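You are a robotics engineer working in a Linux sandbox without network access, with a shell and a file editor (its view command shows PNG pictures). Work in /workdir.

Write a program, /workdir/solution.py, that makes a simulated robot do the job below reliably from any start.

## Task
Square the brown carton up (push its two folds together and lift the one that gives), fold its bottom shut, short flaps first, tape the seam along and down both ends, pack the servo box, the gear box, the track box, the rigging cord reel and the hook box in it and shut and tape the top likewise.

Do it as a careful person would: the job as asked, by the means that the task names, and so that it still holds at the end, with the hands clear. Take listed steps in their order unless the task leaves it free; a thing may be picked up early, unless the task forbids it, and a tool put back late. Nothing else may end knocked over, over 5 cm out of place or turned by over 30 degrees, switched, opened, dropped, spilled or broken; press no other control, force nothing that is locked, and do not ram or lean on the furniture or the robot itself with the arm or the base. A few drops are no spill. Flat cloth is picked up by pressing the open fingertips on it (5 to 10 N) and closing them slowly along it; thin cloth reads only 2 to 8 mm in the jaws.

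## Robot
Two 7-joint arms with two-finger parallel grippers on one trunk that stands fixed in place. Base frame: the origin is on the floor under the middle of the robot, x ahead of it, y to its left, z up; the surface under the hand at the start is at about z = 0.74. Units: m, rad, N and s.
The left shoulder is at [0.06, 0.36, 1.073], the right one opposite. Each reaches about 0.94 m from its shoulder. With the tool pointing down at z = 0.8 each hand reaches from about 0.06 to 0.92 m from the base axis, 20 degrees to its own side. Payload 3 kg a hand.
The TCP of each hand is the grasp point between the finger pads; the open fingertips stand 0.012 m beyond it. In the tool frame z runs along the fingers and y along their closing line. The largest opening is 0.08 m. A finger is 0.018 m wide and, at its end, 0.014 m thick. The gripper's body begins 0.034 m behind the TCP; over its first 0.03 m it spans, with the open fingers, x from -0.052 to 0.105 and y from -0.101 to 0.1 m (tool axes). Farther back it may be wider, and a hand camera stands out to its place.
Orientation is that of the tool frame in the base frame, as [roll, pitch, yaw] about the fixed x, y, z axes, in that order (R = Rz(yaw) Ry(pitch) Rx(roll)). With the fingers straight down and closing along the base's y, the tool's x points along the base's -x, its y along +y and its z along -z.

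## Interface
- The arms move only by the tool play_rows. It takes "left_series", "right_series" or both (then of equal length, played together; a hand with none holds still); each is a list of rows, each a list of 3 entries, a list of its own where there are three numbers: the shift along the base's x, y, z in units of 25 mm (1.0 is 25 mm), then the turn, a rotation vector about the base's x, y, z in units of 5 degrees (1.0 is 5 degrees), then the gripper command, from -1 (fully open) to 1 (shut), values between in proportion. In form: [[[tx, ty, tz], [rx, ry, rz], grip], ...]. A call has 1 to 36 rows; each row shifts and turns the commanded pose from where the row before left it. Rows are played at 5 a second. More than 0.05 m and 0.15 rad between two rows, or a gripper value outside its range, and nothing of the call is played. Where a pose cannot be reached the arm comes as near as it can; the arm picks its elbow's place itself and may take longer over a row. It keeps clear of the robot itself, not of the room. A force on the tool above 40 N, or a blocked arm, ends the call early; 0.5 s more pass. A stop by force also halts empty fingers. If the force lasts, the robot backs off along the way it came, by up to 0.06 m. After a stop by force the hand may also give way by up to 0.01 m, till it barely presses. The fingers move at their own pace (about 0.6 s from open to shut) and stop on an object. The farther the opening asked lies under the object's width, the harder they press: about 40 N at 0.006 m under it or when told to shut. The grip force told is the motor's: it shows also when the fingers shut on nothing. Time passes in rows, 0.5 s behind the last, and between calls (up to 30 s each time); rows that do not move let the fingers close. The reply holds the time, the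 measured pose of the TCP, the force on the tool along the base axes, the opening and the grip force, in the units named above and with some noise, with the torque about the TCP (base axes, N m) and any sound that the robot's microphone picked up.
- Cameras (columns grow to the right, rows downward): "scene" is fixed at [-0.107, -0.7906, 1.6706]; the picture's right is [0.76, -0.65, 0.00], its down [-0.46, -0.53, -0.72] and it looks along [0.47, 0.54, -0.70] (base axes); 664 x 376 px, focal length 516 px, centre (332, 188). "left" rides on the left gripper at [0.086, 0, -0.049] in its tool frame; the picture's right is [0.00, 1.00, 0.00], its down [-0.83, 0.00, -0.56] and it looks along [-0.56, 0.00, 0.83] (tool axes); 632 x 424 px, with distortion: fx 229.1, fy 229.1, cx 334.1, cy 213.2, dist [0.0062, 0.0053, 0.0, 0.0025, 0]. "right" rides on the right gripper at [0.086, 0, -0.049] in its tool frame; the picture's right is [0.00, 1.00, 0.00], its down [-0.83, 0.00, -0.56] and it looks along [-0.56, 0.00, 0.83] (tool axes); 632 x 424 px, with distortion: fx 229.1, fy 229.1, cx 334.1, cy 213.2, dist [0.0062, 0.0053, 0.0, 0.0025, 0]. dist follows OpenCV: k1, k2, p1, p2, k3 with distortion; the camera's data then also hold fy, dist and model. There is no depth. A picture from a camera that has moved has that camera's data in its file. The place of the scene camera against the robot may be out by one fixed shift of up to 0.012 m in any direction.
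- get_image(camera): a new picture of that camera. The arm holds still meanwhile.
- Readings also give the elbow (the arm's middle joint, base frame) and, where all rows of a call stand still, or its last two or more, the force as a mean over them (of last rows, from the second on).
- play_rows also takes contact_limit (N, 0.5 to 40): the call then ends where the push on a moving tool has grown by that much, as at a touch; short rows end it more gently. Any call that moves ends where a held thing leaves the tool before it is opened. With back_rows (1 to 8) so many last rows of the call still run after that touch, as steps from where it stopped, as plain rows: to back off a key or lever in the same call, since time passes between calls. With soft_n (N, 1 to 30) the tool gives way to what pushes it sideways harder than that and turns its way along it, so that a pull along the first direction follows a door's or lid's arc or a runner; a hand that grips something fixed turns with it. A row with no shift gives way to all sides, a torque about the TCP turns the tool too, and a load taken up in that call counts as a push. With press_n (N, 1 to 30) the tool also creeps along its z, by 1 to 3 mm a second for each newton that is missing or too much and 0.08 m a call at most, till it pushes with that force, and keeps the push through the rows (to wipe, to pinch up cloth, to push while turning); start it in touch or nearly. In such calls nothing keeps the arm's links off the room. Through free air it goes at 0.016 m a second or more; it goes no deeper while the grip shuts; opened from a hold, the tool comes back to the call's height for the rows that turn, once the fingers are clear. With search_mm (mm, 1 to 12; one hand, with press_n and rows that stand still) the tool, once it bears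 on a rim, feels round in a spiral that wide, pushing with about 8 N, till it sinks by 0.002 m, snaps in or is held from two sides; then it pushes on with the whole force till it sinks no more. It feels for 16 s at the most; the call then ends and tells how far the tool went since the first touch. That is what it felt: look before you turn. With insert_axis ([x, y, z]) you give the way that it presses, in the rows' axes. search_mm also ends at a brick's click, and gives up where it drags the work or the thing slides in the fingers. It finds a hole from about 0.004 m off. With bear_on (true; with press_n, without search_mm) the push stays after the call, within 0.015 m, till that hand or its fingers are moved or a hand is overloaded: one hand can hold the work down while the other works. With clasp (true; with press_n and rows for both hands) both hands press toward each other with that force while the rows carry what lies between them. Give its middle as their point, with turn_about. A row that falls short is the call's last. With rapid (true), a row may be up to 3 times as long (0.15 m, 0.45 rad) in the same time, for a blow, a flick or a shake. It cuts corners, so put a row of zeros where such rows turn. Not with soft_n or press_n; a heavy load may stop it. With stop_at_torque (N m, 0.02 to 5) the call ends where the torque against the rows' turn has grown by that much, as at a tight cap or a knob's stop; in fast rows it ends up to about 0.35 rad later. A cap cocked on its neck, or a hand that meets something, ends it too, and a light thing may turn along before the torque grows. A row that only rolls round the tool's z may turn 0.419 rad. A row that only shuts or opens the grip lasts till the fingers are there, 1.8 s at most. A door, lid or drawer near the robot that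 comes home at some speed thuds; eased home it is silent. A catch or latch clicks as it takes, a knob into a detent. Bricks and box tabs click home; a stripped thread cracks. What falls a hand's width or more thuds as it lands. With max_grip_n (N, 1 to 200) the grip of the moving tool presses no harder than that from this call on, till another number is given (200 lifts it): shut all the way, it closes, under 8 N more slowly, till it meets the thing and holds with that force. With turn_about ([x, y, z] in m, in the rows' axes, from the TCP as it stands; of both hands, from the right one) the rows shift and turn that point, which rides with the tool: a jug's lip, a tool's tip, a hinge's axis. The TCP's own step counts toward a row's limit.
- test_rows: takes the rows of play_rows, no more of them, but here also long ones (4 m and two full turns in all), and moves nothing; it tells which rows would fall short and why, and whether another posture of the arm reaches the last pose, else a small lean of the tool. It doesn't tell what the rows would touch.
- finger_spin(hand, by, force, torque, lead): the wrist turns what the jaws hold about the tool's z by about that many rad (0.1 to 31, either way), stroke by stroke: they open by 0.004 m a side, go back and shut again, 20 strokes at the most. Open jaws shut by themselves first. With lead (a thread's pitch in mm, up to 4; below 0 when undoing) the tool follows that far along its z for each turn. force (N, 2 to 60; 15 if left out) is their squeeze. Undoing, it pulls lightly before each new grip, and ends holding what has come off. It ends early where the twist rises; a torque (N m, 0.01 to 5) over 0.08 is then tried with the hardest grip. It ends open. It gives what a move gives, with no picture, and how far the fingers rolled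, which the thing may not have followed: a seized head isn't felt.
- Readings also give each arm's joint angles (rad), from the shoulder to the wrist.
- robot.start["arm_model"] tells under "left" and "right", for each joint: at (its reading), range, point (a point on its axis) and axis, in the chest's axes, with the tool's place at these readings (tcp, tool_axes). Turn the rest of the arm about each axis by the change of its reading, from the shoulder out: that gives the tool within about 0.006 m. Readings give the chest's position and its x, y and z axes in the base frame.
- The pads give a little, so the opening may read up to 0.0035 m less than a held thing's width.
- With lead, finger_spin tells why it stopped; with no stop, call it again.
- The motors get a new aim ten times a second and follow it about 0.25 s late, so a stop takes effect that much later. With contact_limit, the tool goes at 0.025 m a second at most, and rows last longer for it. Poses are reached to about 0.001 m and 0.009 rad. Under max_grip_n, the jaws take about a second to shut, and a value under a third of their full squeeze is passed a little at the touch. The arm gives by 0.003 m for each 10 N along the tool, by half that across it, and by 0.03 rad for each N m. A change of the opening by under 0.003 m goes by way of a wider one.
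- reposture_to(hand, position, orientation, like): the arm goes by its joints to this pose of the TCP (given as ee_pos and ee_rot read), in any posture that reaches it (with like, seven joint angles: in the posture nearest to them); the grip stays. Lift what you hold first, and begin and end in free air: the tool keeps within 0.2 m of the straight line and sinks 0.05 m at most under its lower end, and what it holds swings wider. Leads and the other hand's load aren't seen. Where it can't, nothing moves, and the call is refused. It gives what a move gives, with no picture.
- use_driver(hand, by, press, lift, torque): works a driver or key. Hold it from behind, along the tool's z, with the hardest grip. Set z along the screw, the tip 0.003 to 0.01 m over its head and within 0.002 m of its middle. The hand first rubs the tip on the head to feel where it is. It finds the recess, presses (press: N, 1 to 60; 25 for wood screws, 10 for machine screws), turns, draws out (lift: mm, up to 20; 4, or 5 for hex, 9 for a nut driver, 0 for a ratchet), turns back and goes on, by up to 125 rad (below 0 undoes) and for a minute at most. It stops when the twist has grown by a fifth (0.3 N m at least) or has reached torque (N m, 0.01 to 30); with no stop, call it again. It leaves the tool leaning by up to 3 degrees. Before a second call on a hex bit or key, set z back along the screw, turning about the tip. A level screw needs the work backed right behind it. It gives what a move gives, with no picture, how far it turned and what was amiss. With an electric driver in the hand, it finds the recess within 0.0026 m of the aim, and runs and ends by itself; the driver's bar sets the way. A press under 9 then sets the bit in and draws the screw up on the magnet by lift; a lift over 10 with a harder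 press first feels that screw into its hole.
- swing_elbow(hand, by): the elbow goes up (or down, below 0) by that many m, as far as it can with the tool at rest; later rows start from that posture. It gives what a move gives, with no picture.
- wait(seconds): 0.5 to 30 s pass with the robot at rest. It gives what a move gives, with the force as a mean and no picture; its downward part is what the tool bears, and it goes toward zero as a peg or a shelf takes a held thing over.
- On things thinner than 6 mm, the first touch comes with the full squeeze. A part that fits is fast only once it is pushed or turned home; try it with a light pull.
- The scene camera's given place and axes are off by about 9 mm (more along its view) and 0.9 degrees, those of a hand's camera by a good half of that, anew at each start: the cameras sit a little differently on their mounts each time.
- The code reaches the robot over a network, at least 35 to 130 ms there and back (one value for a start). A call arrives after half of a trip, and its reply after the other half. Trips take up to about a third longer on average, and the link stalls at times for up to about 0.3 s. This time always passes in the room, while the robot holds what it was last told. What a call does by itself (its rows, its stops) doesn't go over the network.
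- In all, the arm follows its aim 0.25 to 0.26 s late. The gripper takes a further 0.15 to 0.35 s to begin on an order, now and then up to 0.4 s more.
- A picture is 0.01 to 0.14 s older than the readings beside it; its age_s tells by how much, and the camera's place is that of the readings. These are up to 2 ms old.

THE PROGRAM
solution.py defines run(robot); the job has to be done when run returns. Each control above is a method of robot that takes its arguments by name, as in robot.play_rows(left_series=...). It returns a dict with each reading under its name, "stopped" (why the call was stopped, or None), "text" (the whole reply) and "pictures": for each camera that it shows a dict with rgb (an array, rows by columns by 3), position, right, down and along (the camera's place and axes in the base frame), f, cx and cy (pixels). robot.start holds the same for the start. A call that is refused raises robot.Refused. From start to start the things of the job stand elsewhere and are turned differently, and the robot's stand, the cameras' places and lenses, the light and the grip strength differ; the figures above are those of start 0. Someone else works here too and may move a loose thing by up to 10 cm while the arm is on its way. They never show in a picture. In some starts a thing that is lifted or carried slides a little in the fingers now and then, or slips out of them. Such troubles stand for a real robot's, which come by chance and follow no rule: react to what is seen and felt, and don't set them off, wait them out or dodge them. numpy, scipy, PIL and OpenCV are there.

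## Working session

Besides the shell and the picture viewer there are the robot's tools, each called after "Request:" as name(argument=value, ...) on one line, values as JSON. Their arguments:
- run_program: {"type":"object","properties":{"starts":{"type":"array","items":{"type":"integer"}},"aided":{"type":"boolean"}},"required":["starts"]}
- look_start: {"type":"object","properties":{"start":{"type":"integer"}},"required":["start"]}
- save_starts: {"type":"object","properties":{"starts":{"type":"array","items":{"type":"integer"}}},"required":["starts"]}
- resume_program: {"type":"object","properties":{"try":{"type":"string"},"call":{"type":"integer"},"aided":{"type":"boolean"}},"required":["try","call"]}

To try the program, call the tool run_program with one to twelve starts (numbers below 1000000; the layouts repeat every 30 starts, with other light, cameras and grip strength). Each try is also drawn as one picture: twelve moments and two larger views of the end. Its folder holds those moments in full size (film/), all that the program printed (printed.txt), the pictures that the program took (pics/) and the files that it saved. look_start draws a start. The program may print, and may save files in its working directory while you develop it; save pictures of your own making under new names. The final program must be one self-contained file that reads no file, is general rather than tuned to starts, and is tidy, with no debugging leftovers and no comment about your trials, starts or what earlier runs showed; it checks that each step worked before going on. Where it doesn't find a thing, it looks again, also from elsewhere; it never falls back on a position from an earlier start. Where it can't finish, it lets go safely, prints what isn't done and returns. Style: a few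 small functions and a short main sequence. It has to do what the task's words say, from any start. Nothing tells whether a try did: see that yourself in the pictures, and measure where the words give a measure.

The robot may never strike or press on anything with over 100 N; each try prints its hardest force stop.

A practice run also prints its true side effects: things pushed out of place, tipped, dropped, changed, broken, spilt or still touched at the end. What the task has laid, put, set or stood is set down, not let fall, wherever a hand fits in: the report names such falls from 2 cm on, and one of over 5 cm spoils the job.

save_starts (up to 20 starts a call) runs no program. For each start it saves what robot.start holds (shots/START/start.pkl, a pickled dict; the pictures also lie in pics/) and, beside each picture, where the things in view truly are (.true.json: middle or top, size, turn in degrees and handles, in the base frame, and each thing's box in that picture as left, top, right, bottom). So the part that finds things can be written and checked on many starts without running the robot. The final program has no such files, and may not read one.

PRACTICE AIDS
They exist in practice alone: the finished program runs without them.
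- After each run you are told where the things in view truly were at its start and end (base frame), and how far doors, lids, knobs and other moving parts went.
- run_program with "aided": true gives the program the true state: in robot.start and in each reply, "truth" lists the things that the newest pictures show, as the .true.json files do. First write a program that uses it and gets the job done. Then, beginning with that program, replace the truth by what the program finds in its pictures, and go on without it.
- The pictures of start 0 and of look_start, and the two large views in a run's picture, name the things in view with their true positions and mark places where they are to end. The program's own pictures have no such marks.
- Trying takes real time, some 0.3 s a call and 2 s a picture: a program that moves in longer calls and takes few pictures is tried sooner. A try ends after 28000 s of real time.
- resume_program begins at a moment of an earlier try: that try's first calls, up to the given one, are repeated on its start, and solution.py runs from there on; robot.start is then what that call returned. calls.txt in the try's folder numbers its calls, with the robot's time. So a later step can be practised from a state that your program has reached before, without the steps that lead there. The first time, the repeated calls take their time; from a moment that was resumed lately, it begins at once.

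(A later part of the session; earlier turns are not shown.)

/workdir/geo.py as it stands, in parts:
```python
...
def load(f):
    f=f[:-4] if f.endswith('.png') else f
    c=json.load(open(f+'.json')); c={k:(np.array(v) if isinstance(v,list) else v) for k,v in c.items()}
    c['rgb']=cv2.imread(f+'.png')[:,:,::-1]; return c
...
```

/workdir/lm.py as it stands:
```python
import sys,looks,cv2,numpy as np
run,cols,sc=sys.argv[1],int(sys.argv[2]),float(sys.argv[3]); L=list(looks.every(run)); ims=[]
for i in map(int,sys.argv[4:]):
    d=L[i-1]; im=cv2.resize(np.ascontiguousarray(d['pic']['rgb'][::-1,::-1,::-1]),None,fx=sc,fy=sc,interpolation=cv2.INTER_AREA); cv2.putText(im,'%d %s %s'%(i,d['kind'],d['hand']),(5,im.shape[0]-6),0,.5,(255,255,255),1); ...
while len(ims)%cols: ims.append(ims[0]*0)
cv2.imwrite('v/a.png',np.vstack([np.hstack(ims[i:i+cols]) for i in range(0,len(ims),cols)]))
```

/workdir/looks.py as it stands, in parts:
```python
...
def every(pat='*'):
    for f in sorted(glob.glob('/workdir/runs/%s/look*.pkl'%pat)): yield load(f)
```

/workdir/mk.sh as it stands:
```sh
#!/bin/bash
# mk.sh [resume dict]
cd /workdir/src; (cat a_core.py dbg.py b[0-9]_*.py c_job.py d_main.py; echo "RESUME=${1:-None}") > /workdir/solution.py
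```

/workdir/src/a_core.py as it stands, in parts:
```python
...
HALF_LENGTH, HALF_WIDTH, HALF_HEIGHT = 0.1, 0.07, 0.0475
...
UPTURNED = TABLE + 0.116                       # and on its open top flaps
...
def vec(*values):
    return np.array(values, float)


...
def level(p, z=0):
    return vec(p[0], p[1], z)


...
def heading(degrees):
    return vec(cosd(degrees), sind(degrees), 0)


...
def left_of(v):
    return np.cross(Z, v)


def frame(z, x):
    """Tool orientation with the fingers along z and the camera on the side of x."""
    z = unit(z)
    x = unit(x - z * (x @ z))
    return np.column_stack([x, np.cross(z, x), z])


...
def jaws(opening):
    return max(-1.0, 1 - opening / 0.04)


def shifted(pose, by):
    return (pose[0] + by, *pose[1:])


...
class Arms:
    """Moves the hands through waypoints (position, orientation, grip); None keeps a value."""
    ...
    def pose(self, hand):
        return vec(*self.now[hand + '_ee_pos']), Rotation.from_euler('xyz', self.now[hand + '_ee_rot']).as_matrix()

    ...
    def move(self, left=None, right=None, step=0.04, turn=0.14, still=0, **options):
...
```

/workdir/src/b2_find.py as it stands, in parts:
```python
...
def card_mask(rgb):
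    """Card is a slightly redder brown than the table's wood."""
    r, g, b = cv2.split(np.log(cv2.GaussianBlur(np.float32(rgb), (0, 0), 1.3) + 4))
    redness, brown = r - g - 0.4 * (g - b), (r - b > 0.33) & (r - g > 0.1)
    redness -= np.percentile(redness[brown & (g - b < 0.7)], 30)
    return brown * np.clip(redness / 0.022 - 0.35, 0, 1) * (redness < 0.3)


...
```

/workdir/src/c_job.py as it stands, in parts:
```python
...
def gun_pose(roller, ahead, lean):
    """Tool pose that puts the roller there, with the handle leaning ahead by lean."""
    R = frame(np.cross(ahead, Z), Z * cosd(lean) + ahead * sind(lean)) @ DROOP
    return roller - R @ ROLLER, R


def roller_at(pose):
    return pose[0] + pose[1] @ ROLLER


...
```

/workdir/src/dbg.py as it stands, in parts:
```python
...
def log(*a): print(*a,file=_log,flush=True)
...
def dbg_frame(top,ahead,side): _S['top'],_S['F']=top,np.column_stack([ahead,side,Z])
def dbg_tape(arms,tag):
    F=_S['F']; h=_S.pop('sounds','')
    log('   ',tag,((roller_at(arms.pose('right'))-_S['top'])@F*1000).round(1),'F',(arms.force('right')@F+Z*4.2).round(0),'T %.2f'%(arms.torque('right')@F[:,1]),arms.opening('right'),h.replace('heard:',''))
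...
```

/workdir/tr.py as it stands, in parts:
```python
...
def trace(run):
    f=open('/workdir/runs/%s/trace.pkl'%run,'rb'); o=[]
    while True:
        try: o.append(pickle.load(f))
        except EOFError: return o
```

View /workdir/v/a.png

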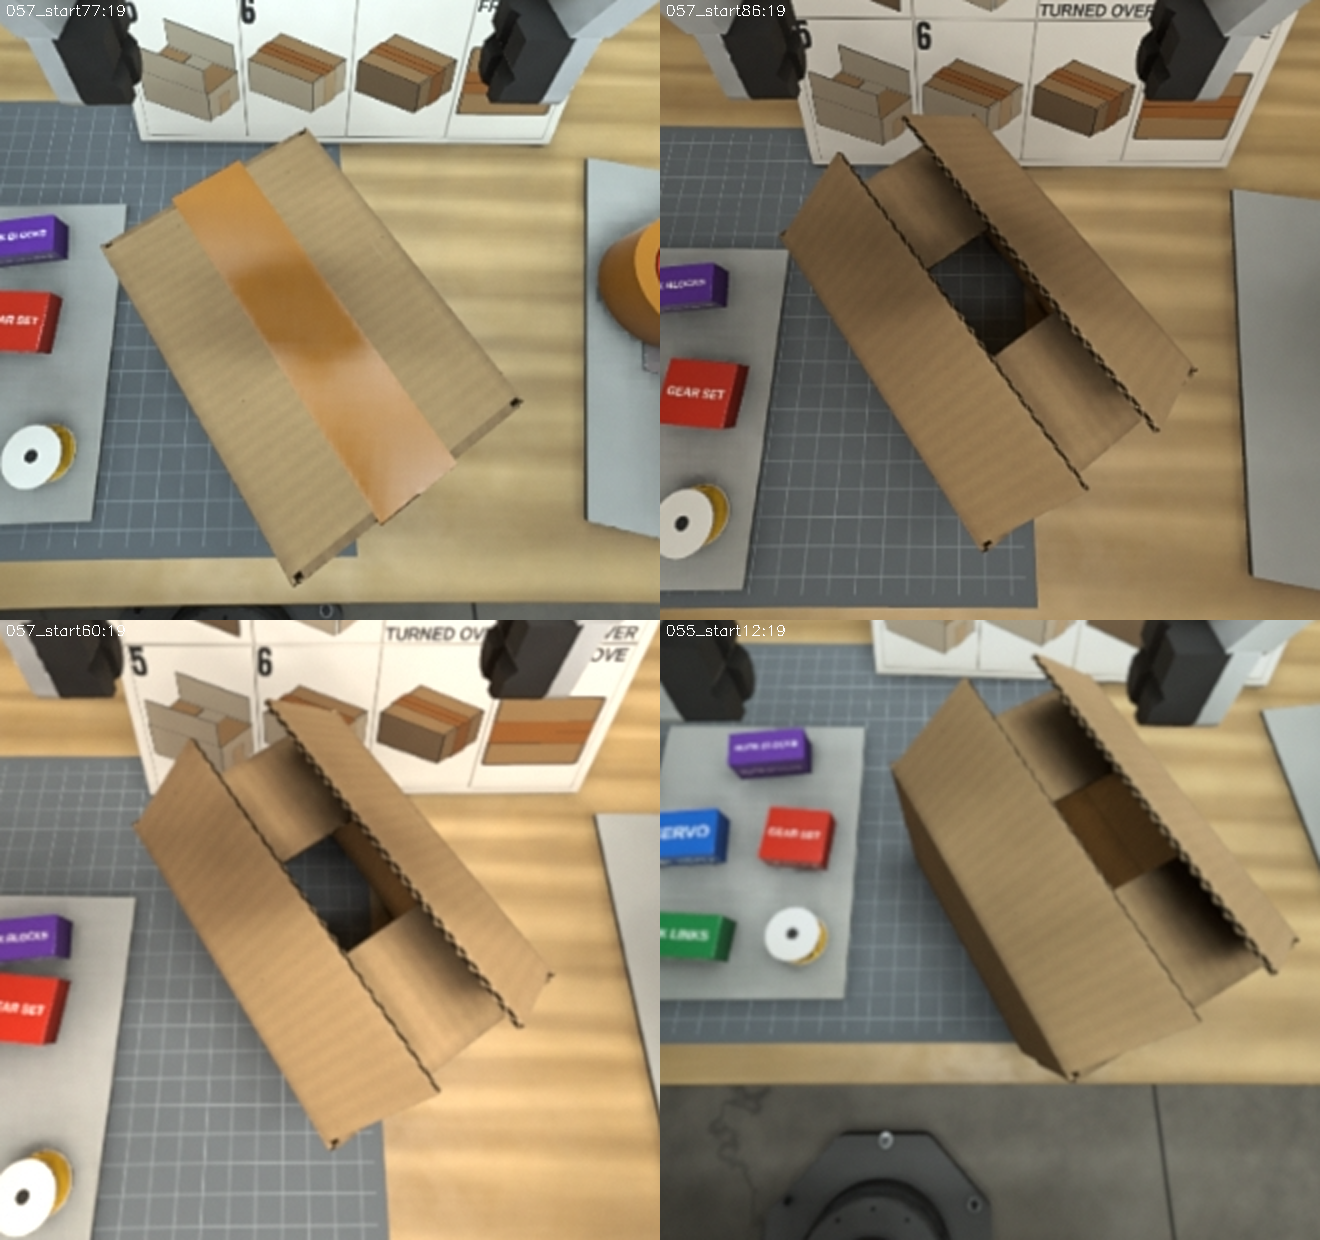

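```bash
cd /workdir && cat mt.sh; cat t_long.py; awk '$2>286 && $2<312' runs/057_start77/calls.txt | tr '\n' ';'; grep CAL runs/057_start77/log.txt; grep leaflet runs/057_start77/log.txt; python3 - <<'E'
import pickle
f=open('runs/057_start77/trace.pkl','rb')
while 1:
    try: r=pickle.load(f)
    except EOFError: break
    if 292<r['time']<345: print(round(r['time'],1),[l for l in r['text'].splitlines() if l.startswith('heard')])
E
```

```text
#!/bin/bash
cd /workdir; ./mk.sh; cat $1 >> solution.py
def run(robot):
    arms = Arms(robot)
    c, u = vec(0.49, -0.113, 0.856), heading(25)
    side = np.cross(Z, u)
    def poses(angle, gap):
        reach = np.interp(angle, [0, 40, 90], [0.055, 0.05, 0.035])
        return [on_flap(c + out * HALF_WIDTH + Z * 0.046, -out, angle, reach, 40, 0.076, gap) for out in (side, -side)]
    def show(tag):
        T=truth(arms.now)
        log(tag,'t=%.1f'%arms.now['time'],[T[n]['now'] for n in('front bottom flap','back bottom flap','left bottom flap','right bottom flap','right wall') if n in T],arms.now['left_force'],arms.now['right_force'])
    arms.pairs([poses(a, 0) for a in (0,5,10)], step=0.008)
    a=10; t0=arms.now['time']
    while a<50 and arms.now['time']<t0+30:
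        if max(np.linalg.norm(arms.force(h)) for h in HANDS)<24:
            a+=2; arms.pairs([poses(a,0)])
        else: arms.wait(1)
        show(a)
125 288.3 s play_rows;126 292.9 s play_rows;127 293.6 s play_rows;128 295.0 s play_rows;129 296.1 s play_rows;130 297.5 s play_rows;131 298.5 s play_rows;132 300.1 s play_rows;133 301.0 s play_rows;134 304.0 s play_rows;135 306.4 s play_rows;136 308.1 s play_rows;137 309.7 s play_rows;138 310.9 s play_rows;CAL [-1.9 -2.  -3.7  4.8 -4.2 10. ] 662 1030
CAL [ 4.7  0.8 -3.4 -1.8 -3.8  3.8] 723 1002
LOOK9 t=40 r leaflet 0.746 -0.181 -1 err 1.5 -2.1 0.1 | white 1.77 
292.9 []
293.6 []
295.0 []
296.1 ['heard: rip']
297.5 []
298.5 ['heard: rip']
300.1 ['heard: rip']
301.0 []
304.0 []
306.4 ['heard: rip']
308.1 []
309.7 ['heard: rip']
310.9 []
315.0 []
322.8 ['heard: rip, rip, rip, rip']
323.6 ['heard: rip']
325.3 []
327.3 []
328.3 []
329.4 []
336.6 []
337.4 []
338.6 []
339.7 ['heard: rip']
341.4 ['heard: rip']
342.4 []
343.6 ['heard: rip']
344.5 []
```

```bash
cd /workdir && cat > t_rip.py <<'E'
def run(robot):
    arms=Arms(robot); arms.grip['right']=1; arms.grip['left']=jaws(.056)
    c,u=vec(0.536,-0.131,UPTURNED),heading(33)
    top, ahead, side = c + Z * HALF_HEIGHT, -u, left_of(u)
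    dbg_frame(top, ahead, side)
    def gun(along, up, lean): return gun_pose(top + ahead * along + Z * up, ahead, lean)
    def astride(up): return top + ahead * 0.072 + Z * (up + 0.013), frame(-Z - ahead * 0.14, ahead), jaws(0.056)
    def roll_on_top(along, lean, still=0):
        goal = level(top + ahead * along, roller_at(arms.pose('right'))[2])
        arms.move(right=[gun_pose(goal, ahead, lean)], step=0.005, still=still, press_n=8, insert_axis=[0, 0, -1])
        dbg_tape(arms, 'top')
    for w in [gun(-0.117, 0, 5), gun(-0.113, 0.014, 8), gun(-0.107, 0.02, 10), gun(-0.104, 0.016, 10)]:
        arms.move(right=[w], step=0.006); dbg_tape(arms,'corner')
    roll_on_top(-0.104,10,8)
    for a in np.arange(-0.1,-0.06,0.003): roll_on_top(a,10,1)
    arms.move([astride(0.02)], step=0.01)
    arms.move([shifted(astride(0.03), side * 0.2)])
    for a in np.arange(-0.055,0.1,0.005): roll_on_top(a,np.interp(a,[-.065,.085],[10,20]),1)
E
./mt.sh t_rip.py
```

```text
(no output)
```

Request:
resume_program(try="057_start77", call=133, aided=true)

```text
start 77: the program ran to its end; ended at 361 s after 52 calls; force stops 0; side effects: parcel gun is still touched; kit carton back bottom is still touched; picture: runs/058_start77/film.png
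truly, at the start (base frame, m): brown carton middle [0.555, -0.091, 0.742], turned -93.0 degrees; servo box middle [0.544, 0.184, 0.759], turned -85.0 degrees; brown carton inside top [0.515, -0.089, 0.813], turned -93.0 degrees; gear box middle [0.546, 0.084, 0.758], turned -94.0 degrees; track box middle [0.455, 0.175, 0.76], turned -92.0 degrees; rigging cord reel middle [0.456, 0.073, 0.76], turned 91.0 degrees; hook box middle [0.633, 0.121, 0.761], turned -83.0 degrees; yellow duster middle [0.685, 0.358, 0.756]; brown carton back bottom flap middle [0.467, -0.227, 0.751], turned to 0.0 degrees (shut 90.0, open 0.0); brown carton front bottom flap middle [0.474, -0.087, 0.742], turned to 0.0 degrees (shut 90.0, open 0.0); brown carton left bottom flap middle [0.479, -0.058, 0.748], turned to 0.0 degrees (shut 90.0, open 0.0); brown carton back wall middle [0.548, -0.231, 0.751], turned to 178.0 degrees (shut 90.0, open 0.0); goods board middle [0.54, 0.134, 0.743], turned -89.0 degrees; brown carton left wall middle [0.556, -0.061, 0.748], turned to 2.0 degrees (shut 90.0, open 0.0); blue bench towel middle [0.545, 0.39, 0.756]; brown carton back top flap middle [0.63, -0.235, 0.751], turned to 0.0 degrees (shut 90.0, open 0.0)
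truly, at the end (base frame, m): brown carton middle [0.299, -0.199, 0.854], turned -146.0 degrees; servo box middle [0.544, 0.184, 0.759], turned -85.0 degrees; brown carton inside top [0.337, -0.258, 0.896], turned -146.0 degrees; gear box middle [0.56, 0.111, 0.758], turned -93.0 degrees; track box middle [0.455, 0.175, 0.76], turned -92.0 degrees; rigging cord reel middle [0.456, 0.073, 0.76], turned 91.0 degrees; hook box middle [0.633, 0.121, 0.761], turned -83.0 degrees; brown carton left bottom flap middle [0.391, -0.221, 0.901], turned to 89.7 degrees (shut 90.0, open 0.0); red tape gun middle [0.457, -0.187, 0.906], turned 18.0 degrees; brown carton left wall middle [0.423, -0.201, 0.86], turned to 89.4 degrees (shut 90.0, open 0.0); brown carton back bottom flap middle [0.356, -0.289, 0.903], turned to 90.0 degrees (shut 90.0, open 0.0); brown carton front bottom flap middle [0.317, -0.228, 0.901], turned to 89.8 degrees (shut 90.0, open 0.0); brown carton back wall middle [0.379, -0.318, 0.858], turned to 90.6 degrees (shut 90.0, open 0.0); brown carton left top flap middle [0.427, -0.201, 0.783], turned to 0.0 degrees (shut 90.0, open 0.0); brown carton back top flap middle [0.382, -0.316, 0.777], turned to 3.7 degrees (shut 90.0, open 0.0); brown carton front top flap middle [0.303, -0.199, 0.773], turned to -0.2 degrees (shut 90.0, open 0.0)
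truly, parts that move: brown carton back bottom flap turns from 90 (shut) to 0 (open) degrees: 0 at the start, -0.1 to 90.3 on the way, 90 at the end; brown carton front bottom flap turns from 90 (shut) to 0 (open) degrees: 0 at the start, 0 to 90.3 on the way, 89.8 at the end; brown carton left bottom flap turns from 90 (shut) to 0 (open) degrees: 0 at the start, 0 to 134.2 on the way, 89.7 at the end; brown carton back wall turns from 90 (shut) to 0 (open) degrees: 178 at the start, 45 to 178 on the way, 90.6 at the end; brown carton left wall turns from 90 (shut) to 0 (open) degrees: 2 at the start, 2 to 135 on the way, 89.4 at the end; brown carton back top flap turns from 90 (shut) to 0 (open) degrees: 0 at the start, -0.5 to 3.7 on the way, 3.7 at the end; brown carton left top flap turns from 90 (shut) to 0 (open) degrees: 0 at the start, 0 to 0 on the way, 0 at the end; brown carton front top flap turns from 90 (shut) to 0 (open) degrees: 0 at the start, -0.2 to 1.4 on the way, -0.2 at the end
```

```bash
cd /workdir && cut -c1-120 runs/058_start77/log.txt | head -30; grep -n rip runs/058_start77/log.txt | cut -c1-120
```

```text
    corner [-114.7    0.4    0.5] F [-2. -0.  2.] T -0.30 0.0218 
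    corner [-107.8    0.2   14.2] F [ 0.  0. -0.] T 0.11 0.0218 
    corner [-101.9   -1.1   19.9] F [-0.  0.  0.] T 0.12 0.0218 
    corner [-100.4   -1.3   16.2] F [-0.  1.  1.] T 0.12 0.0218 
    top [-108.    -0.9    6.5] F [-4. -0.  5.] T -0.72 0.0218  rip
    top [-103.3   -0.     6.7] F [-6.  1.  8.] T -1.05 0.0223 
    top [-97.1   1.6   6.5] F [-7.  0. 10.] T -1.14 0.0228 
    top [-94.    0.    6.4] F [-6.  0. 10.] T -1.20 0.023 
    top [-91.5   0.2   6.6] F [-6. -1.  9.] T -1.17 0.0235 
    top [-88.1   0.6   6.4] F [-7.  1.  9.] T -1.23 0.0239 
    top [-84.2   0.2   6.1] F [-8. -0.  7.] T -1.26 0.0242 
    top [-81.9  -1.6   6. ] F [-7.  1.  6.] T -1.30 0.0244 
    top [-78.8  -0.1   5.7] F [-7.  1.  8.] T -1.26 0.0251 
    top [-76.9  -0.    5.5] F [-6.  0.  7.] T -1.29 0.0248 
    top [-73.9   0.1   5.1] F [-9.  1.  8.] T -1.36 0.0256 
    top [-70.2   0.7   5. ] F [-7.  1.  7.] T -1.35 0.0259 
    top [-67.    0.8   4.5] F [-7.  1.  6.] T -1.38 0.0261 
    top [-64.1  -0.1   4. ] F [-8.  0.  7.] T -1.38 0.0267 
    top [-60.9  -0.9   3.8] F [-7.  1.  7.] T -1.52 0.027 
  TXT t=323 ['heard: snap']
    top [-42.1  -0.8 -12.1] F [-0.  1. -0.] T 0.11 0.0219  snap
    top [-48.9  -0.7 -17.9] F [ 0.  1. -0.] T 0.15 0.0219 
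    top [-45.6   0.4 -26.3] F [ 0. -0.  1.] T 0.13 0.0219 
    top [-40.3  -0.8 -35.5] F [-0.  0. -0.] T 0.16 0.0219 
    top [-35.3   0.7 -44. ] F [-0. -1.  0.] T 0.10 0.0219 
    top [-29.   -0.3 -52.1] F [-0. -0.  0.] T 0.14 0.0219 
    top [-25.2   0.6 -60.4] F [-0.  1.  1.] T 0.14 0.0219 
    top [-20.9   0.3 -68.5] F [-1. -1. -0.] T 0.14 0.0219 
    top [-15.4  -0.9 -76.2] F [-1. -1. -0.] T 0.13 0.0219 
    top [ -9.2   0.4 -84.4] F [-1. -1.  0.] T 0.17 0.0219 
5:    top [-108.    -0.9    6.5] F [-4. -0.  5.] T -0.72 0.0218  rip
```

```bash
cd /workdir && sed -i 's/gun(-0.107, 0.02, 10), gun(-0.104, 0.016, 10)/gun(-0.102, 0.02, 10), gun(-0.095, 0.016, 10)/; s/roll_on_top(-0.104,10,8)/[roll_on_top(-0.095,10,2) for _ in range(3)]/; s/np.arange(-0.1,-0.06,0.003)/np.arange(-0.092,-0.06,0.003)/' t_rip.py && ./mt.sh t_rip.py
```

```text
(no output)
```

Request:
resume_program(try="057_start77", call=133)

```text
start 77: the program ran to its end; ended at 359 s after 51 calls; force stops 0; side effects: parcel gun is still touched; picture: runs/059_start77/film.png
truly, at the start (base frame, m): brown carton middle [0.555, -0.091, 0.742], turned -93.0 degrees; servo box middle [0.544, 0.184, 0.759], turned -85.0 degrees; brown carton inside top [0.515, -0.089, 0.813], turned -93.0 degrees; gear box middle [0.546, 0.084, 0.758], turned -94.0 degrees; track box middle [0.455, 0.175, 0.76], turned -92.0 degrees; rigging cord reel middle [0.456, 0.073, 0.76], turned 91.0 degrees; hook box middle [0.633, 0.121, 0.761], turned -83.0 degrees; yellow duster middle [0.685, 0.358, 0.756]; brown carton back bottom flap middle [0.467, -0.227, 0.751], turned to 0.0 degrees (shut 90.0, open 0.0); brown carton front bottom flap middle [0.474, -0.087, 0.742], turned to 0.0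 degrees (shut 90.0, open 0.0); brown carton left bottom flap middle [0.479, -0.058, 0.748], turned to 0.0 degrees (shut 90.0, open 0.0); brown carton back wall middle [0.548, -0.231, 0.751], turned to 178.0 degrees (shut 90.0, open 0.0); goods board middle [0.54, 0.134, 0.743], turned -89.0 degrees; brown carton left wall middle [0.556, -0.061, 0.748], turned to 2.0 degrees (shut 90.0, open 0.0); blue bench towel middle [0.545, 0.39, 0.756]; brown carton back top flap middle [0.63, -0.235, 0.751], turned to 0.0 degrees (shut 90.0, open 0.0)
truly, at the end (base frame, m): brown carton middle [0.493, -0.072, 0.86], turned -147.0 degrees; servo box middle [0.544, 0.184, 0.759], turned -85.0 degrees; brown carton inside top [0.532, -0.133, 0.899], turned -147.0 degrees; gear box middle [0.56, 0.111, 0.758], turned -93.0 degrees; track box middle [0.455, 0.175, 0.76], turned -92.0 degrees; rigging cord reel middle [0.456, 0.073, 0.76], turned 91.0 degrees; hook box middle [0.633, 0.121, 0.761], turned -83.0 degrees; red tape gun middle [0.455, -0.185, 1.066], turned 25.0 degrees; brown carton front bottom flap middle [0.512, -0.103, 0.905], turned to 90.3 degrees (shut 90.0, open 0.0); brown carton right bottom flap middle [0.476, -0.17, 0.899], turned to 90.0 degrees (shut 90.0, open 0.0); brown carton right wall middle [0.448, -0.188, 0.856], turned to 89.7 degrees (shut 90.0, open 0.0); brown carton back bottom flap middle [0.551, -0.164, 0.905], turned to 89.9 degrees (shut 90.0, open 0.0); brown carton left bottom flap middle [0.587, -0.097, 0.903], turned to 90.0 degrees (shut 90.0, open 0.0); brown carton right top flap middle [0.45, -0.187, 0.779], turned to -0.0 degrees (shut 90.0, open 0.0); brown carton left wall middle [0.618, -0.077, 0.863], turned to 89.7 degrees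 (shut 90.0, open 0.0); brown carton back wall middle [0.572, -0.193, 0.86], turned to 90.3 degrees (shut 90.0, open 0.0)
truly, parts that move: brown carton back bottom flap turns from 90 (shut) to 0 (open) degrees: 0 at the start, 0 to 90 on the way, 89.9 at the end; brown carton front bottom flap turns from 90 (shut) to 0 (open) degrees: 0 at the start, 0 to 90.4 on the way, 90.3 at the end; brown carton left bottom flap turns from 90 (shut) to 0 (open) degrees: 0 at the start, 0 to 90 on the way, 90 at the end; brown carton back wall turns from 90 (shut) to 0 (open) degrees: 178 at the start, 90.3 to 178 on the way, 90.3 at the end; brown carton left wall turns from 90 (shut) to 0 (open) degrees: 2 at the start, 2 to 89.7 on the way, 89.7 at the end; brown carton back top flap turns from 90 (shut) to 0 (open) degrees: 0 at the start, -0.1 to 0.2 on the way, -0.1 at the end; brown carton right bottom flap turns from 90 (shut) to 0 (open) degrees: 89.7 at the start, 89.7 to 90 on the way, 90 at the end; brown carton right wall turns from 90 (shut) to 0 (open) degrees: 89.6 at the start, 89.6 to 89.7 on the way, 89.7 at the end
```

```bash
cd /workdir && cut -c1-120 runs/059_start77/log.txt | head -20; grep -n rip runs/059_start77/log.txt | cut -c1-120
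```

```text
    corner [-114.7    0.4    0.5] F [-2. -0.  2.] T -0.30 0.0218 
    corner [-108.4    0.8   14.2] F [ 0.  0. -1.] T 0.12 0.0218 
    corner [-97.2  -0.5  20. ] F [0. 0. 1.] T 0.15 0.0218 
    corner [-90.1   0.1  16.2] F [-1.  1.  1.] T 0.12 0.0218 
    top [-90.5   0.5  11.8] F [ 0. -0.  7.] T 0.24 0.0218  rip
    top [-94.6   0.1  11.9] F [ 1. -0.  8.] T 0.30 0.0218 
    top [-94.9   0.1  11.9] F [1. 1. 8.] T 0.28 0.0218 
    top [-94.7  -0.4  12. ] F [-1.  1.  8.] T 0.04 0.0218 
    top [-88.3  -0.7  12. ] F [-1. -1.  8.] T 0.01 0.0218 
    top [-86.7  -0.3  12.1] F [-2. -1.  9.] T 0.00 0.0218 
    top [-83.4   0.1  11.9] F [-1. -1.  9.] T 0.01 0.0218  rip
    top [-79.2  -0.3  11.9] F [-1.  0.  7.] T 0.03 0.0218 
    top [-76.9  -0.3  11.8] F [-1.  0.  8.] T -0.06 0.0218 
    top [-75.3   0.1  11.8] F [-2. -1.  9.] T -0.04 0.0218 
    top [-70.6   0.   11.9] F [-1. -0.  7.] T -0.02 0.0218 
    top [-68.3   0.1  11.9] F [-1. -0.  8.] T -0.04 0.0218  rip
    top [-64.4   0.6  11.6] F [-1. -0.  8.] T -0.06 0.0218 
    top [-62.4   0.6  11.9] F [-1. -0.  8.] T -0.06 0.0218 
    top [-54.4  -0.3  12. ] F [-1.  1. 10.] T 0.00 0.0218 
    top [-49.1  -0.4  11.8] F [-1. -1.  9.] T 0.06 0.0218  rip
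5:    top [-90.5   0.5  11.8] F [ 0. -0.  7.] T 0.24 0.0218  rip
11:    top [-83.4   0.1  11.9] F [-1. -1.  9.] T 0.01 0.0218  rip
16:    top [-68.3   0.1  11.9] F [-1. -0.  8.] T -0.04 0.0218  rip
20:    top [-49.1  -0.4  11.8] F [-1. -1.  9.] T 0.06 0.0218  rip
23:    top [-34.8  -0.1  12. ] F [-1.  1.  7.] T -0.04 0.0218  rip
27:    top [-13.9   0.3  12. ] F [-1. -0.  7.] T -0.02 0.0218  rip
30:    top [-0.2 -0.1 12. ] F [-1. -1.  9.] T -0.10 0.0218  rip
34:    top [19.9  0.1 12.2] F [-1.  0.  8.] T -0.16 0.0218  rip
37:    top [34.8 -0.7 12. ] F [-0. -0.  8.] T -0.07 0.0218  rip
40:    top [52.3  0.2 12.1] F [-0. -0.  8.] T 0.03 0.0218  rip
43:    top [65.5  0.1 12.1] F [-1. -0. 10.] T -0.22 0.0218  rip
47:    top [84.1  0.9 12.1] F [-1.  0.  8.] T -0.20 0.0218  rip
```

```bash
cd /workdir && grep -E "CAL|LOOK|good " runs/057_start74/log.txt | head -22 | cut -c1-120; echo; grep -E "CAL|LOOK|good " runs/057_start60/log.txt | sed -n '1,2p;18,48p' | cut -c1-120; python3 lm.py 057_start74 2 1 16 19 1 3
```

```text
CAL [ 1.4 -4.6 -3.1 11.5 -1.   8.6] 775 1132
CAL [-1.3 -1.  -9.3 -9.6  3.3 -5.1] 872 1216
LOOK9 t=41 r leaflet 0.755 -0.275 0 err 1.1 -0.0 -0.0 | white 1.52 
LOOK10 t=43 r leaflet 0.754 -0.275 0 err 0.3 -0.0 -0.0 | white 1.60 
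LOOK11 t=46 r flat 0.560 -0.192 106 err -1.9 0.6 0.3 | flat 1.55 
LOOK12 t=98 r tube 0.594 -0.311 108 err -2.0 0.3 -0.3 | tube 1.40, flat 0.84 bW=95 lW=85 rW=85
LOOK13 t=142 r open 0.500 -0.231 90 err 1.3 0.2 0.6 | open 1.86, tube 1.12 
LOOK14 t=197 r half 0.501 -0.230 89 err -0.4 -0.8 0.4 | half 1.71, open 1.53 lB=81 rB=81
LOOK15 t=223 r half 0.532 -0.225 28 err -3.2 -0.2 -0.7 | half 1.69, half 0.84 bW=93 lB=81 lW=87 rB=81 rW=87
LOOK16 t=269 r roof 0.532 -0.226 29 err 0.1 -0.2 0.9 | roof 1.81, half 1.04 bB=49 fB=45 lB=86 rB=87
LOOK17 t=275 r tape gun 0.568 -0.548 0 err -0.6 0.0 0.5 | red 1.91 
LOOK18 t=277 r tape gun 0.564 -0.548 0 err -4.7 -0.3 0.5 | red 1.79 
LOOK19 t=295 l carton None  | roof 0.74 
LOOK20 t=297 l carton None  | roof 0.78 
LOOK21 t=300 l carton None  | roof 0.65 
LOOK22 t=303 l carton None  | roof 0.71 
LOOK23 t=306 l carton None  | roof 0.72 
LOOK24 t=309 l carton None  | roof 0.96 
LOOK25 t=312 l carton None  | roof 0.60 
LOOK26 t=333 r roof 0.531 -0.226 28 err -0.5 0.1 0.4 | roof 1.84, taped 1.73 0.00 bB=49 fB=45 lB=86 rB=87
LOOK27 t=338 r tape gun 0.568 -0.546 1 err -0.6 0.3 1.0 | red 1.91 
LOOK28 t=341 r tape gun 0.564 -0.547 0 err -4.9 -0.6 0.4 | red 1.77 

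CAL [ 1.6 -1.8 -1.6  5.2  0.7  1.1] 996 1290
CAL [-4.3  1.5 -1.   4.6  4.2  6.6] 722 1082
LOOK24 t=507 r taped 0.512 -0.127 34 err -1.7 0.1 -0.6 | taped 1.76 0.65, taped 1.76 0.65 
LOOK25 t=561 r open 0.479 -0.129 -1 err -0.7 2.2 0.3 | open 1.90, taped 1.88 0.00 
LOOK26 t=566 l servo box 0.422 0.191 93 err 0.0 -0.3 0.1 |  
LOOK27 t=568 l servo box 0.423 0.191 93 err -0.4 -1.0 -0.2 |  
LOOK28 t=572 l servo box 0.422 0.191 91 err -0.0 -0.1 -1.5 |  
[good 0.0434] t=576 [0.48, -0.059, 0.787] -1.0 89  L [ 0. -0. -0.] R [-0.  0. -0.]
LOOK29 t=589 l open 0.479 -0.130 -1 err -1.0 1.5 0.3 | open 1.88 
LOOK30 t=593 l servo box 0.421 0.190 92 err -0.2 0.0 -0.7 |  
LOOK31 t=595 l servo box 0.422 0.190 92 err -0.0 -1.2 -0.5 |  
LOOK32 t=599 l servo box 0.420 0.190 92 err -0.3 0.6 -1.1 |  
[good 0.0433] t=603 [0.48, -0.059, 0.787] -1.0 89  L [ 0. -0. -0.] R [ 0.  0. -0.]
LOOK33 t=617 l open 0.479 -0.130 -0 err -1.0 1.5 0.5 | open 1.89 
LOOK34 t=621 l gear box 0.455 0.115 85 err -0.4 -0.9 -0.4 |  
LOOK35 t=625 l gear box 0.454 0.114 84 err -0.6 0.3 -0.7 |  
LOOK36 t=638 l open 0.479 -0.130 -1 err -1.0 1.2 0.3 | open 1.88 
LOOK37 t=642 l gear box 0.455 0.115 84 err -0.0 -1.0 -0.9 |  
LOOK38 t=646 l gear box 0.454 0.114 84 err -0.8 0.2 -1.3 |  
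LOOK39 t=660 l open 0.479 -0.130 -1 err -1.0 1.5 0.3 | open 1.88 
LOOK40 t=664 l track box 0.332 0.185 86 err 1.1 0.5 0.4 |  
LOOK41 t=666 l track box 0.333 0.185 86 err 0.7 -1.2 -0.1 |  
LOOK42 t=670 l track box 0.331 0.182 86 err -1.6 0.6 -0.1 |  
[good 0.0356] t=674 [0.48, -0.059, 0.787] -1.0 89  L [-0. -0. -0.] R [-0.  0. -0.]
LOOK43 t=689 l open 0.479 -0.130 -0 err -1.3 1.5 0.5 | open 1.86 
LOOK44 t=694 l rigging cord reel 0.330 0.082 90 err 0.2 0.9 0.0 | disc 0.79 
LOOK45 t=695 l rigging cord reel 0.330 0.081 90 err -0.6 0.8 0.0 | disc 0.85 
LOOK46 t=699 l rigging cord reel None  | disc 0.53 
LOOK47 t=711 l open 0.479 -0.130 -0 err -0.9 1.5 0.5 | open 1.87 
LOOK48 t=715 l rigging cord reel 0.330 0.082 90 err -0.2 1.1 0.0 | disc 0.79 
LOOK49 t=717 l rigging cord reel 0.330 0.082 90 err -0.4 0.6 0.0 | disc 0.84 
LOOK50 t=721 l rigging cord reel None  | disc 0.53 
LOOK51 t=732 l open 0.479 -0.130 -1 err -1.2 1.2 0.3 | open 1.86 
```

View /workdir/v/a.png

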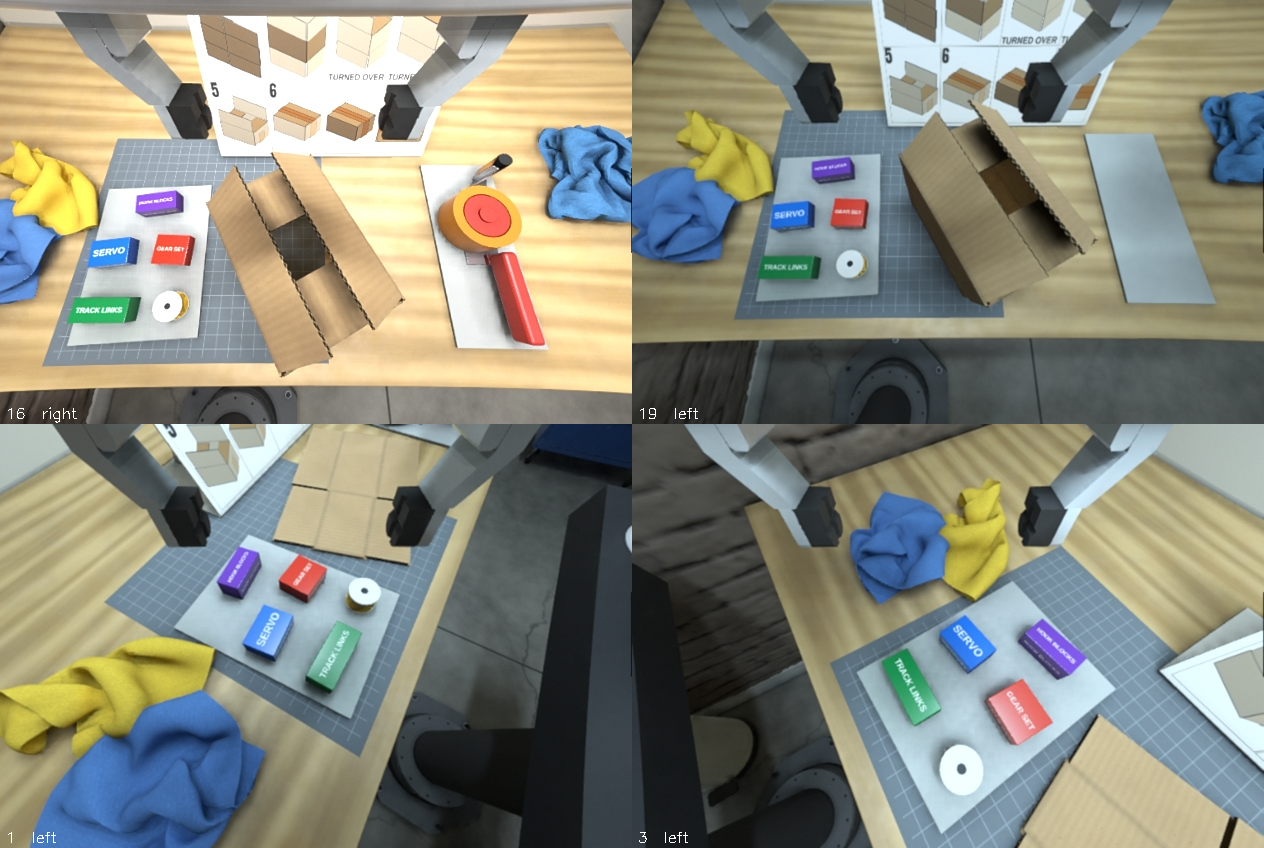

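```bash
cd /workdir && cat > t_cm.py <<'E'
import sys,re,glob,looks,cv2,numpy as np
src=''.join(open('src/'+f).read() for f in('a_core.py','b1_cam.py','b2_find.py','b3_eyes.py'))
def dbg_score(*a):pass
exec(src)
ims=[]
for a in sys.argv[1:]:
    run,i=a.split(':'); d=looks.load('runs/%s/look%02d.pkl'%(run,int(i))); rgb=d['pic']['rgb']
    r, g, b = cv2.split(np.log(cv2.GaussianBlur(np.float32(rgb), (0, 0), 1.3) + 4))
    red=r-g-.4*(g-b)
    ims.append(np.hstack([card_mask(rgb)*255,np.clip((r-g)*800+40,0,255)])[::-1,::-1])
    for y,x in((200,60),(80,80),(190,330),(150,250),(330,230),(250,540),(130,580)):
        y,x=423-y,631-x; print(a,(y,x),rgb[y,x],'r-g %.3f g-b %.3f red %.3f'%((r-g)[y,x],(g-b)[y,x],red[y,x]))
cv2.imwrite('v/a.png',np.vstack(ims))
E
python3 t_cm.py 057_start74:19
```

```text
057_start74:19 (223, 571) [ 54  93 152] r-g -0.512 g-b -0.485 red -0.318
057_start74:19 (343, 551) [148 140 102] r-g 0.055 g-b 0.309 red -0.069
057_start74:19 (233, 301) [137 129  99] r-g 0.064 g-b 0.248 red -0.035
057_start74:19 (273, 381) [114 139 154] r-g -0.191 g-b -0.106 red -0.148
057_start74:19 (93, 401) [165 159 129] r-g 0.036 g-b 0.199 red -0.044
057_start74:19 (173, 91) [148 169 176] r-g -0.130 g-b -0.044 red -0.113
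057_start74:19 (293, 51) [ 59 103 152] r-g -0.468 g-b -0.340 red -0.332[ WARN:0@0.475] global loadsave.cpp:1063 imwrite_ Unsupported depth image for selected encoder is fallbacked to CV_8U.
```

View /workdir/v/a.png

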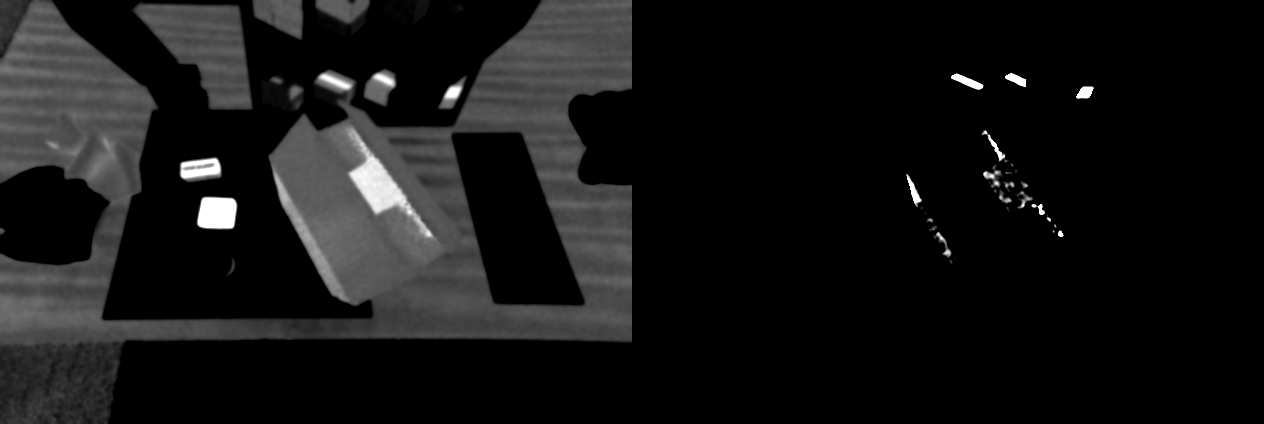

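Request:
save_starts(starts=[1000,1001,1002,1003,1004,1005,1006,1007,1008,1009,1010,1011,1012,1013,1014,1015,1016,1017,1018,1019])

```text
shots/1000: start.pkl, pics/000_scene.true.json, pics/000_right.true.json, pics/000_left.true.json
shots/1001: start.pkl, pics/000_scene.true.json, pics/000_right.true.json, pics/000_left.true.json
shots/1002: start.pkl, pics/000_scene.true.json, pics/000_right.true.json, pics/000_left.true.json
shots/1003: start.pkl, pics/000_scene.true.json, pics/000_right.true.json, pics/000_left.true.json
shots/1004: start.pkl, pics/000_scene.true.json, pics/000_right.true.json, pics/000_left.true.json
shots/1005: start.pkl, pics/000_scene.true.json, pics/000_right.true.json, pics/000_left.true.json
shots/1006: start.pkl, pics/000_scene.true.json, pics/000_right.true.json, pics/000_left.true.json
shots/1007: start.pkl, pics/000_scene.true.json, pics/000_right.true.json, pics/000_left.true.json
shots/1008: start.pkl, pics/000_scene.true.json, pics/000_right.true.json, pics/000_left.true.json
shots/1009: start.pkl, pics/000_scene.true.json, pics/000_right.true.json, pics/000_left.true.json
shots/1010: start.pkl, pics/000_scene.true.json, pics/000_right.true.json, pics/000_left.true.json
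shots/1011: start.pkl, pics/000_scene.true.json, pics/000_right.true.json, pics/000_left.true.json
shots/1012: start.pkl, pics/000_scene.true.json, pics/000_right.true.json, pics/000_left.true.json
shots/1013: start.pkl, pics/000_scene.true.json, pics/000_right.true.json, pics/000_left.true.json
shots/1014: start.pkl, pics/000_scene.true.json, pics/000_right.true.json, pics/000_left.true.json
shots/1015: start.pkl, pics/000_scene.true.json, pics/000_right.true.json, pics/000_left.true.json
shots/1016: start.pkl, pics/000_scene.true.json, pics/000_right.true.json, pics/000_left.true.json
shots/1017: start.pkl, pics/000_scene.true.json, pics/000_right.true.json, pics/000_left.true.json
shots/1018: start.pkl, pics/000_scene.true.json, pics/000_right.true.json, pics/000_left.true.json
shots/1019: start.pkl, pics/000_scene.true.json, pics/000_right.true.json, pics/000_left.true.json
```

```bash
cd /workdir; ls shots | wc -l; cat > t_wb.py <<'E'
import sys,re,glob,looks,cv2,numpy as np,pickle
def wood(rgbs):
    r,g,b=np.log(np.concatenate([cv2.GaussianBlur(np.float32(x),(0,0),1.3).reshape(-1,3) for x in rgbs])+4).T
    m=(r-b>.15)&(g-b>.1)&(g-b<.8)&(r-g<.45)&(g>np.log(70))&(r<np.log(252))
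    return np.median((r-g)[m]),np.median((g-b)[m]),np.exp(np.median(g[m])),m.mean()
out=[];ims=[]
for f in sorted(glob.glob('shots/*/start.pkl')):
    P=pickle.load(open(f,'rb'))['pictures']
    for h in('left','right'): out.append((*wood([P[h]['rgb']]),f.split('/')[1]+h[0])); ims.append(P[h]['rgb'])
A=np.array([o[:4] for o in out]); print(len(A)); print(np.percentile(A,[0,5,25,50,75,95,100],axis=0).round(3))
idx=[*np.argsort(A[:,0])[[0,1,-2,-1]],*np.argsort(A[:,1])[[0,1,-2,-1]],*np.argsort(A[:,2])[[0,1,-2,-1]]]
T=[]
for i in idx:
    im=cv2.resize(np.ascontiguousarray(ims[i][::-1,::-1,::-1]),(316,212),interpolation=cv2.INTER_AREA); cv2.putText(im,'%.2f %.2f %.0f %.2f %s'%out[i],(3,205),0,.45,(255,255,255),1); T.append(im)
cv2.imwrite('v/a.png',np.vstack([np.hstack(T[i:i+4]) for i in(0,4,8)]))
for d in sorted(glob.glob('runs/05[457]*')):
    if len(glob.glob(d+'/look*'))>15:
        L=[looks.load(d+'/look%02d.pkl'%i) for i in range(1,9)]
        print(d,*(np.round(wood([x['pic']['rgb'] for x in L[k:k+4]]),2) for k in(0,4)))
E
python3 t_wb.py
```

```text
50
100
[[1.36000e-01 2.18000e-01 1.05778e+02 3.23000e-01]
 [1.59000e-01 2.98000e-01 1.11135e+02 4.23000e-01]
 [1.89000e-01 3.20000e-01 1.19018e+02 5.10000e-01]
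 [2.02000e-01 3.42000e-01 1.27316e+02 5.59000e-01]
 [2.19000e-01 3.57000e-01 1.34551e+02 6.19000e-01]
 [2.41000e-01 3.84000e-01 1.55595e+02 6.74000e-01]
 [2.67000e-01 3.91000e-01 1.71516e+02 7.36000e-01]]
runs/054_start24 [  0.21   0.34 122.6    0.44] [  0.17   0.27 117.16   0.39]
runs/054_start28 [  0.2    0.34 145.31   0.48] [  0.21   0.37 120.32   0.51]
runs/055_start12 [1.4000e-01 3.1000e-01 1.4698e+02 3.6000e-01] [  0.19   0.29 140.9    0.52]
runs/055_start20 [  0.17   0.3  142.56   0.47] [1.5000e-01 2.9000e-01 1.7807e+02 3.4000e-01]
runs/055_start24 [  0.21   0.34 122.63   0.44] [  0.17   0.27 117.12   0.39]
runs/055_start3 [  0.21   0.35 152.94   0.51] [  0.27   0.4  158.3    0.59]
runs/057_start60 [  0.21   0.36 155.37   0.51] [  0.17   0.34 126.63   0.47]
runs/057_start74 [5.0000e-02 2.6000e-01 1.7004e+02 3.3000e-01] [1.6000e-01 2.9000e-01 1.8431e+02 2.2000e-01]
runs/057_start77 [  0.2    0.34 143.51   0.48] [1.2000e-01 3.1000e-01 1.4801e+02 3.6000e-01]
runs/057_start86 [  0.19   0.35 127.72   0.47] [  0.17   0.34 127.41   0.48]
```

View /workdir/v/a.png

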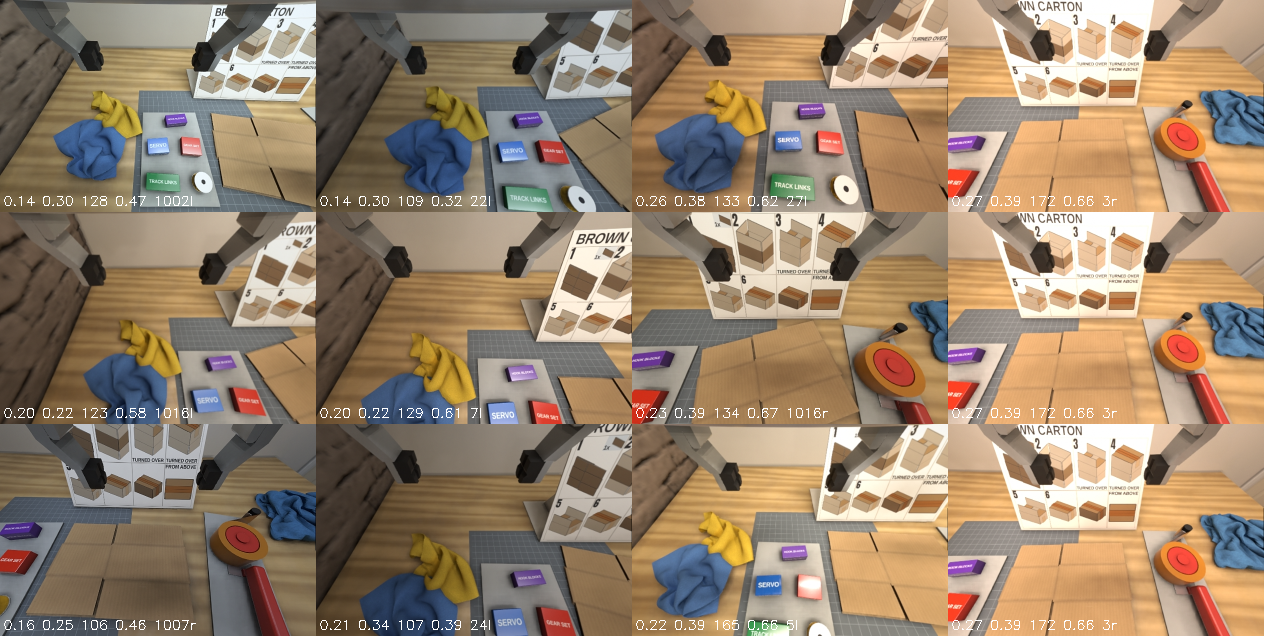

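```bash
cd /workdir && cat > t_wb2.py <<'E'
import sys,glob,looks,cv2,numpy as np
def wood(rgbs):
    r,g,b=np.log(np.concatenate([cv2.GaussianBlur(np.float32(x),(0,0),1.3).reshape(-1,3) for x in rgbs])+4).T
    m=(r-b>.15)&(g-b>.1)&(g-b<.8)&(r-g<.45)&(g>np.log(70))&(r<np.log(252))
    return np.median((r-g)[m]),np.median((g-b)[m])
for run in('057_start74','057_start60','055_start20'):
    L=list(looks.every(run))
    for h in('left','right'): print(run,h,' '.join('%.0f/%.0f'%tuple(np.array(wood([d['pic']['rgb']]))*100) for d in L if d['hand']==h))
E
python3 t_wb2.py; awk '/LOOK3[45] /,/LOOK36/' runs/057_start60/log.txt | cut -c1-200; python3 lm.py 057_start60 2 1 34 35 46 45
```

```text
057_start74 left 5/25 6/25 5/27 5/26 5/27 5/27 5/28 5/27 5/27 5/27 5/28 5/26 5/27 5/28 5/27 5/27 5/28 5/28
057_start74 right 15/28 16/30 16/27 15/31 16/32 16/31 16/30 17/30 16/31 16/31 16/32 16/30 15/32 16/32 16/30 15/32 16/32 16/30 15/32 16/32 16/30
057_start60 left 20/36 22/36 21/35 21/36 21/37 21/38 21/40 21/40 19/32 20/38 21/41 21/40 19/32 20/38 21/40 9/15 20/38 21/41 9/15 20/38 21/40 21/39 18/31 20/38 21/40 21/39 11/16 20/38 21/41 21/39 11/15 20/38 21/41 21/41 9/15 20/38 21/40 21/41 9/15 20/38 21/40 21/40 19/32 20/38 21/40 7/12 20/38 21/41 7/12 20/38 21/41 21/41 8/14 20/38 21/41 21/41 8/13 20/38
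057_start60 right 17/34 17/34 17/34 17/34 16/35 16/35 16/34 17/34 16/36 16/35 16/35 16/34 16/36 16/37 16/35 16/36 16/37 16/35 16/35
055_start20 left 16/29 18/31 18/31 16/26 18/33 18/37 18/37 16/25 17/32 18/37 18/36 13/23 17/32 18/37 18/35 14/24 17/32 18/36 18/34 9/13 17/33 18/37 18/37 14/24 17/33 17/33
055_start20 right 15/29 15/30 15/29 14/30 15/32 15/33 15/32 15/31 14/32 14/32 14/32 14/31 14/33 15/33 15/32 14/31 14/32 14/31 14/31 14/32 14/33 15/34 15/31
LOOK34 t=621 l gear box 0.455 0.115 85 err -0.4 -0.9 -0.4 |  
LOOK35 t=625 l gear box 0.454 0.114 84 err -0.6 0.3 -0.7 |  
  TXT t=627 ["stopped in row 6 (left hand): the force on the tool changed by as much as was asked; the commanded pose now lies on the row's line, as far along as the tool got"]
[MISHAP stopped in row 6 (left hand): the force on the tool changed by as much as was asked; the commanded pose now lies on the row's line, as far along as the tool got] t=628 [0.48, -0.059, 0.787] -1
  posture t=635 [-0.06 -0.08  0.35] [ 0.08 -0.12 -0.24]
  posture t=635 [-0.06 -0.08  0.35] [ 0.08 -0.12 -0.24]
LOOK36 t=638 l open 0.479 -0.130 -1 err -1.0 1.2 0.3 | open 1.88 
```

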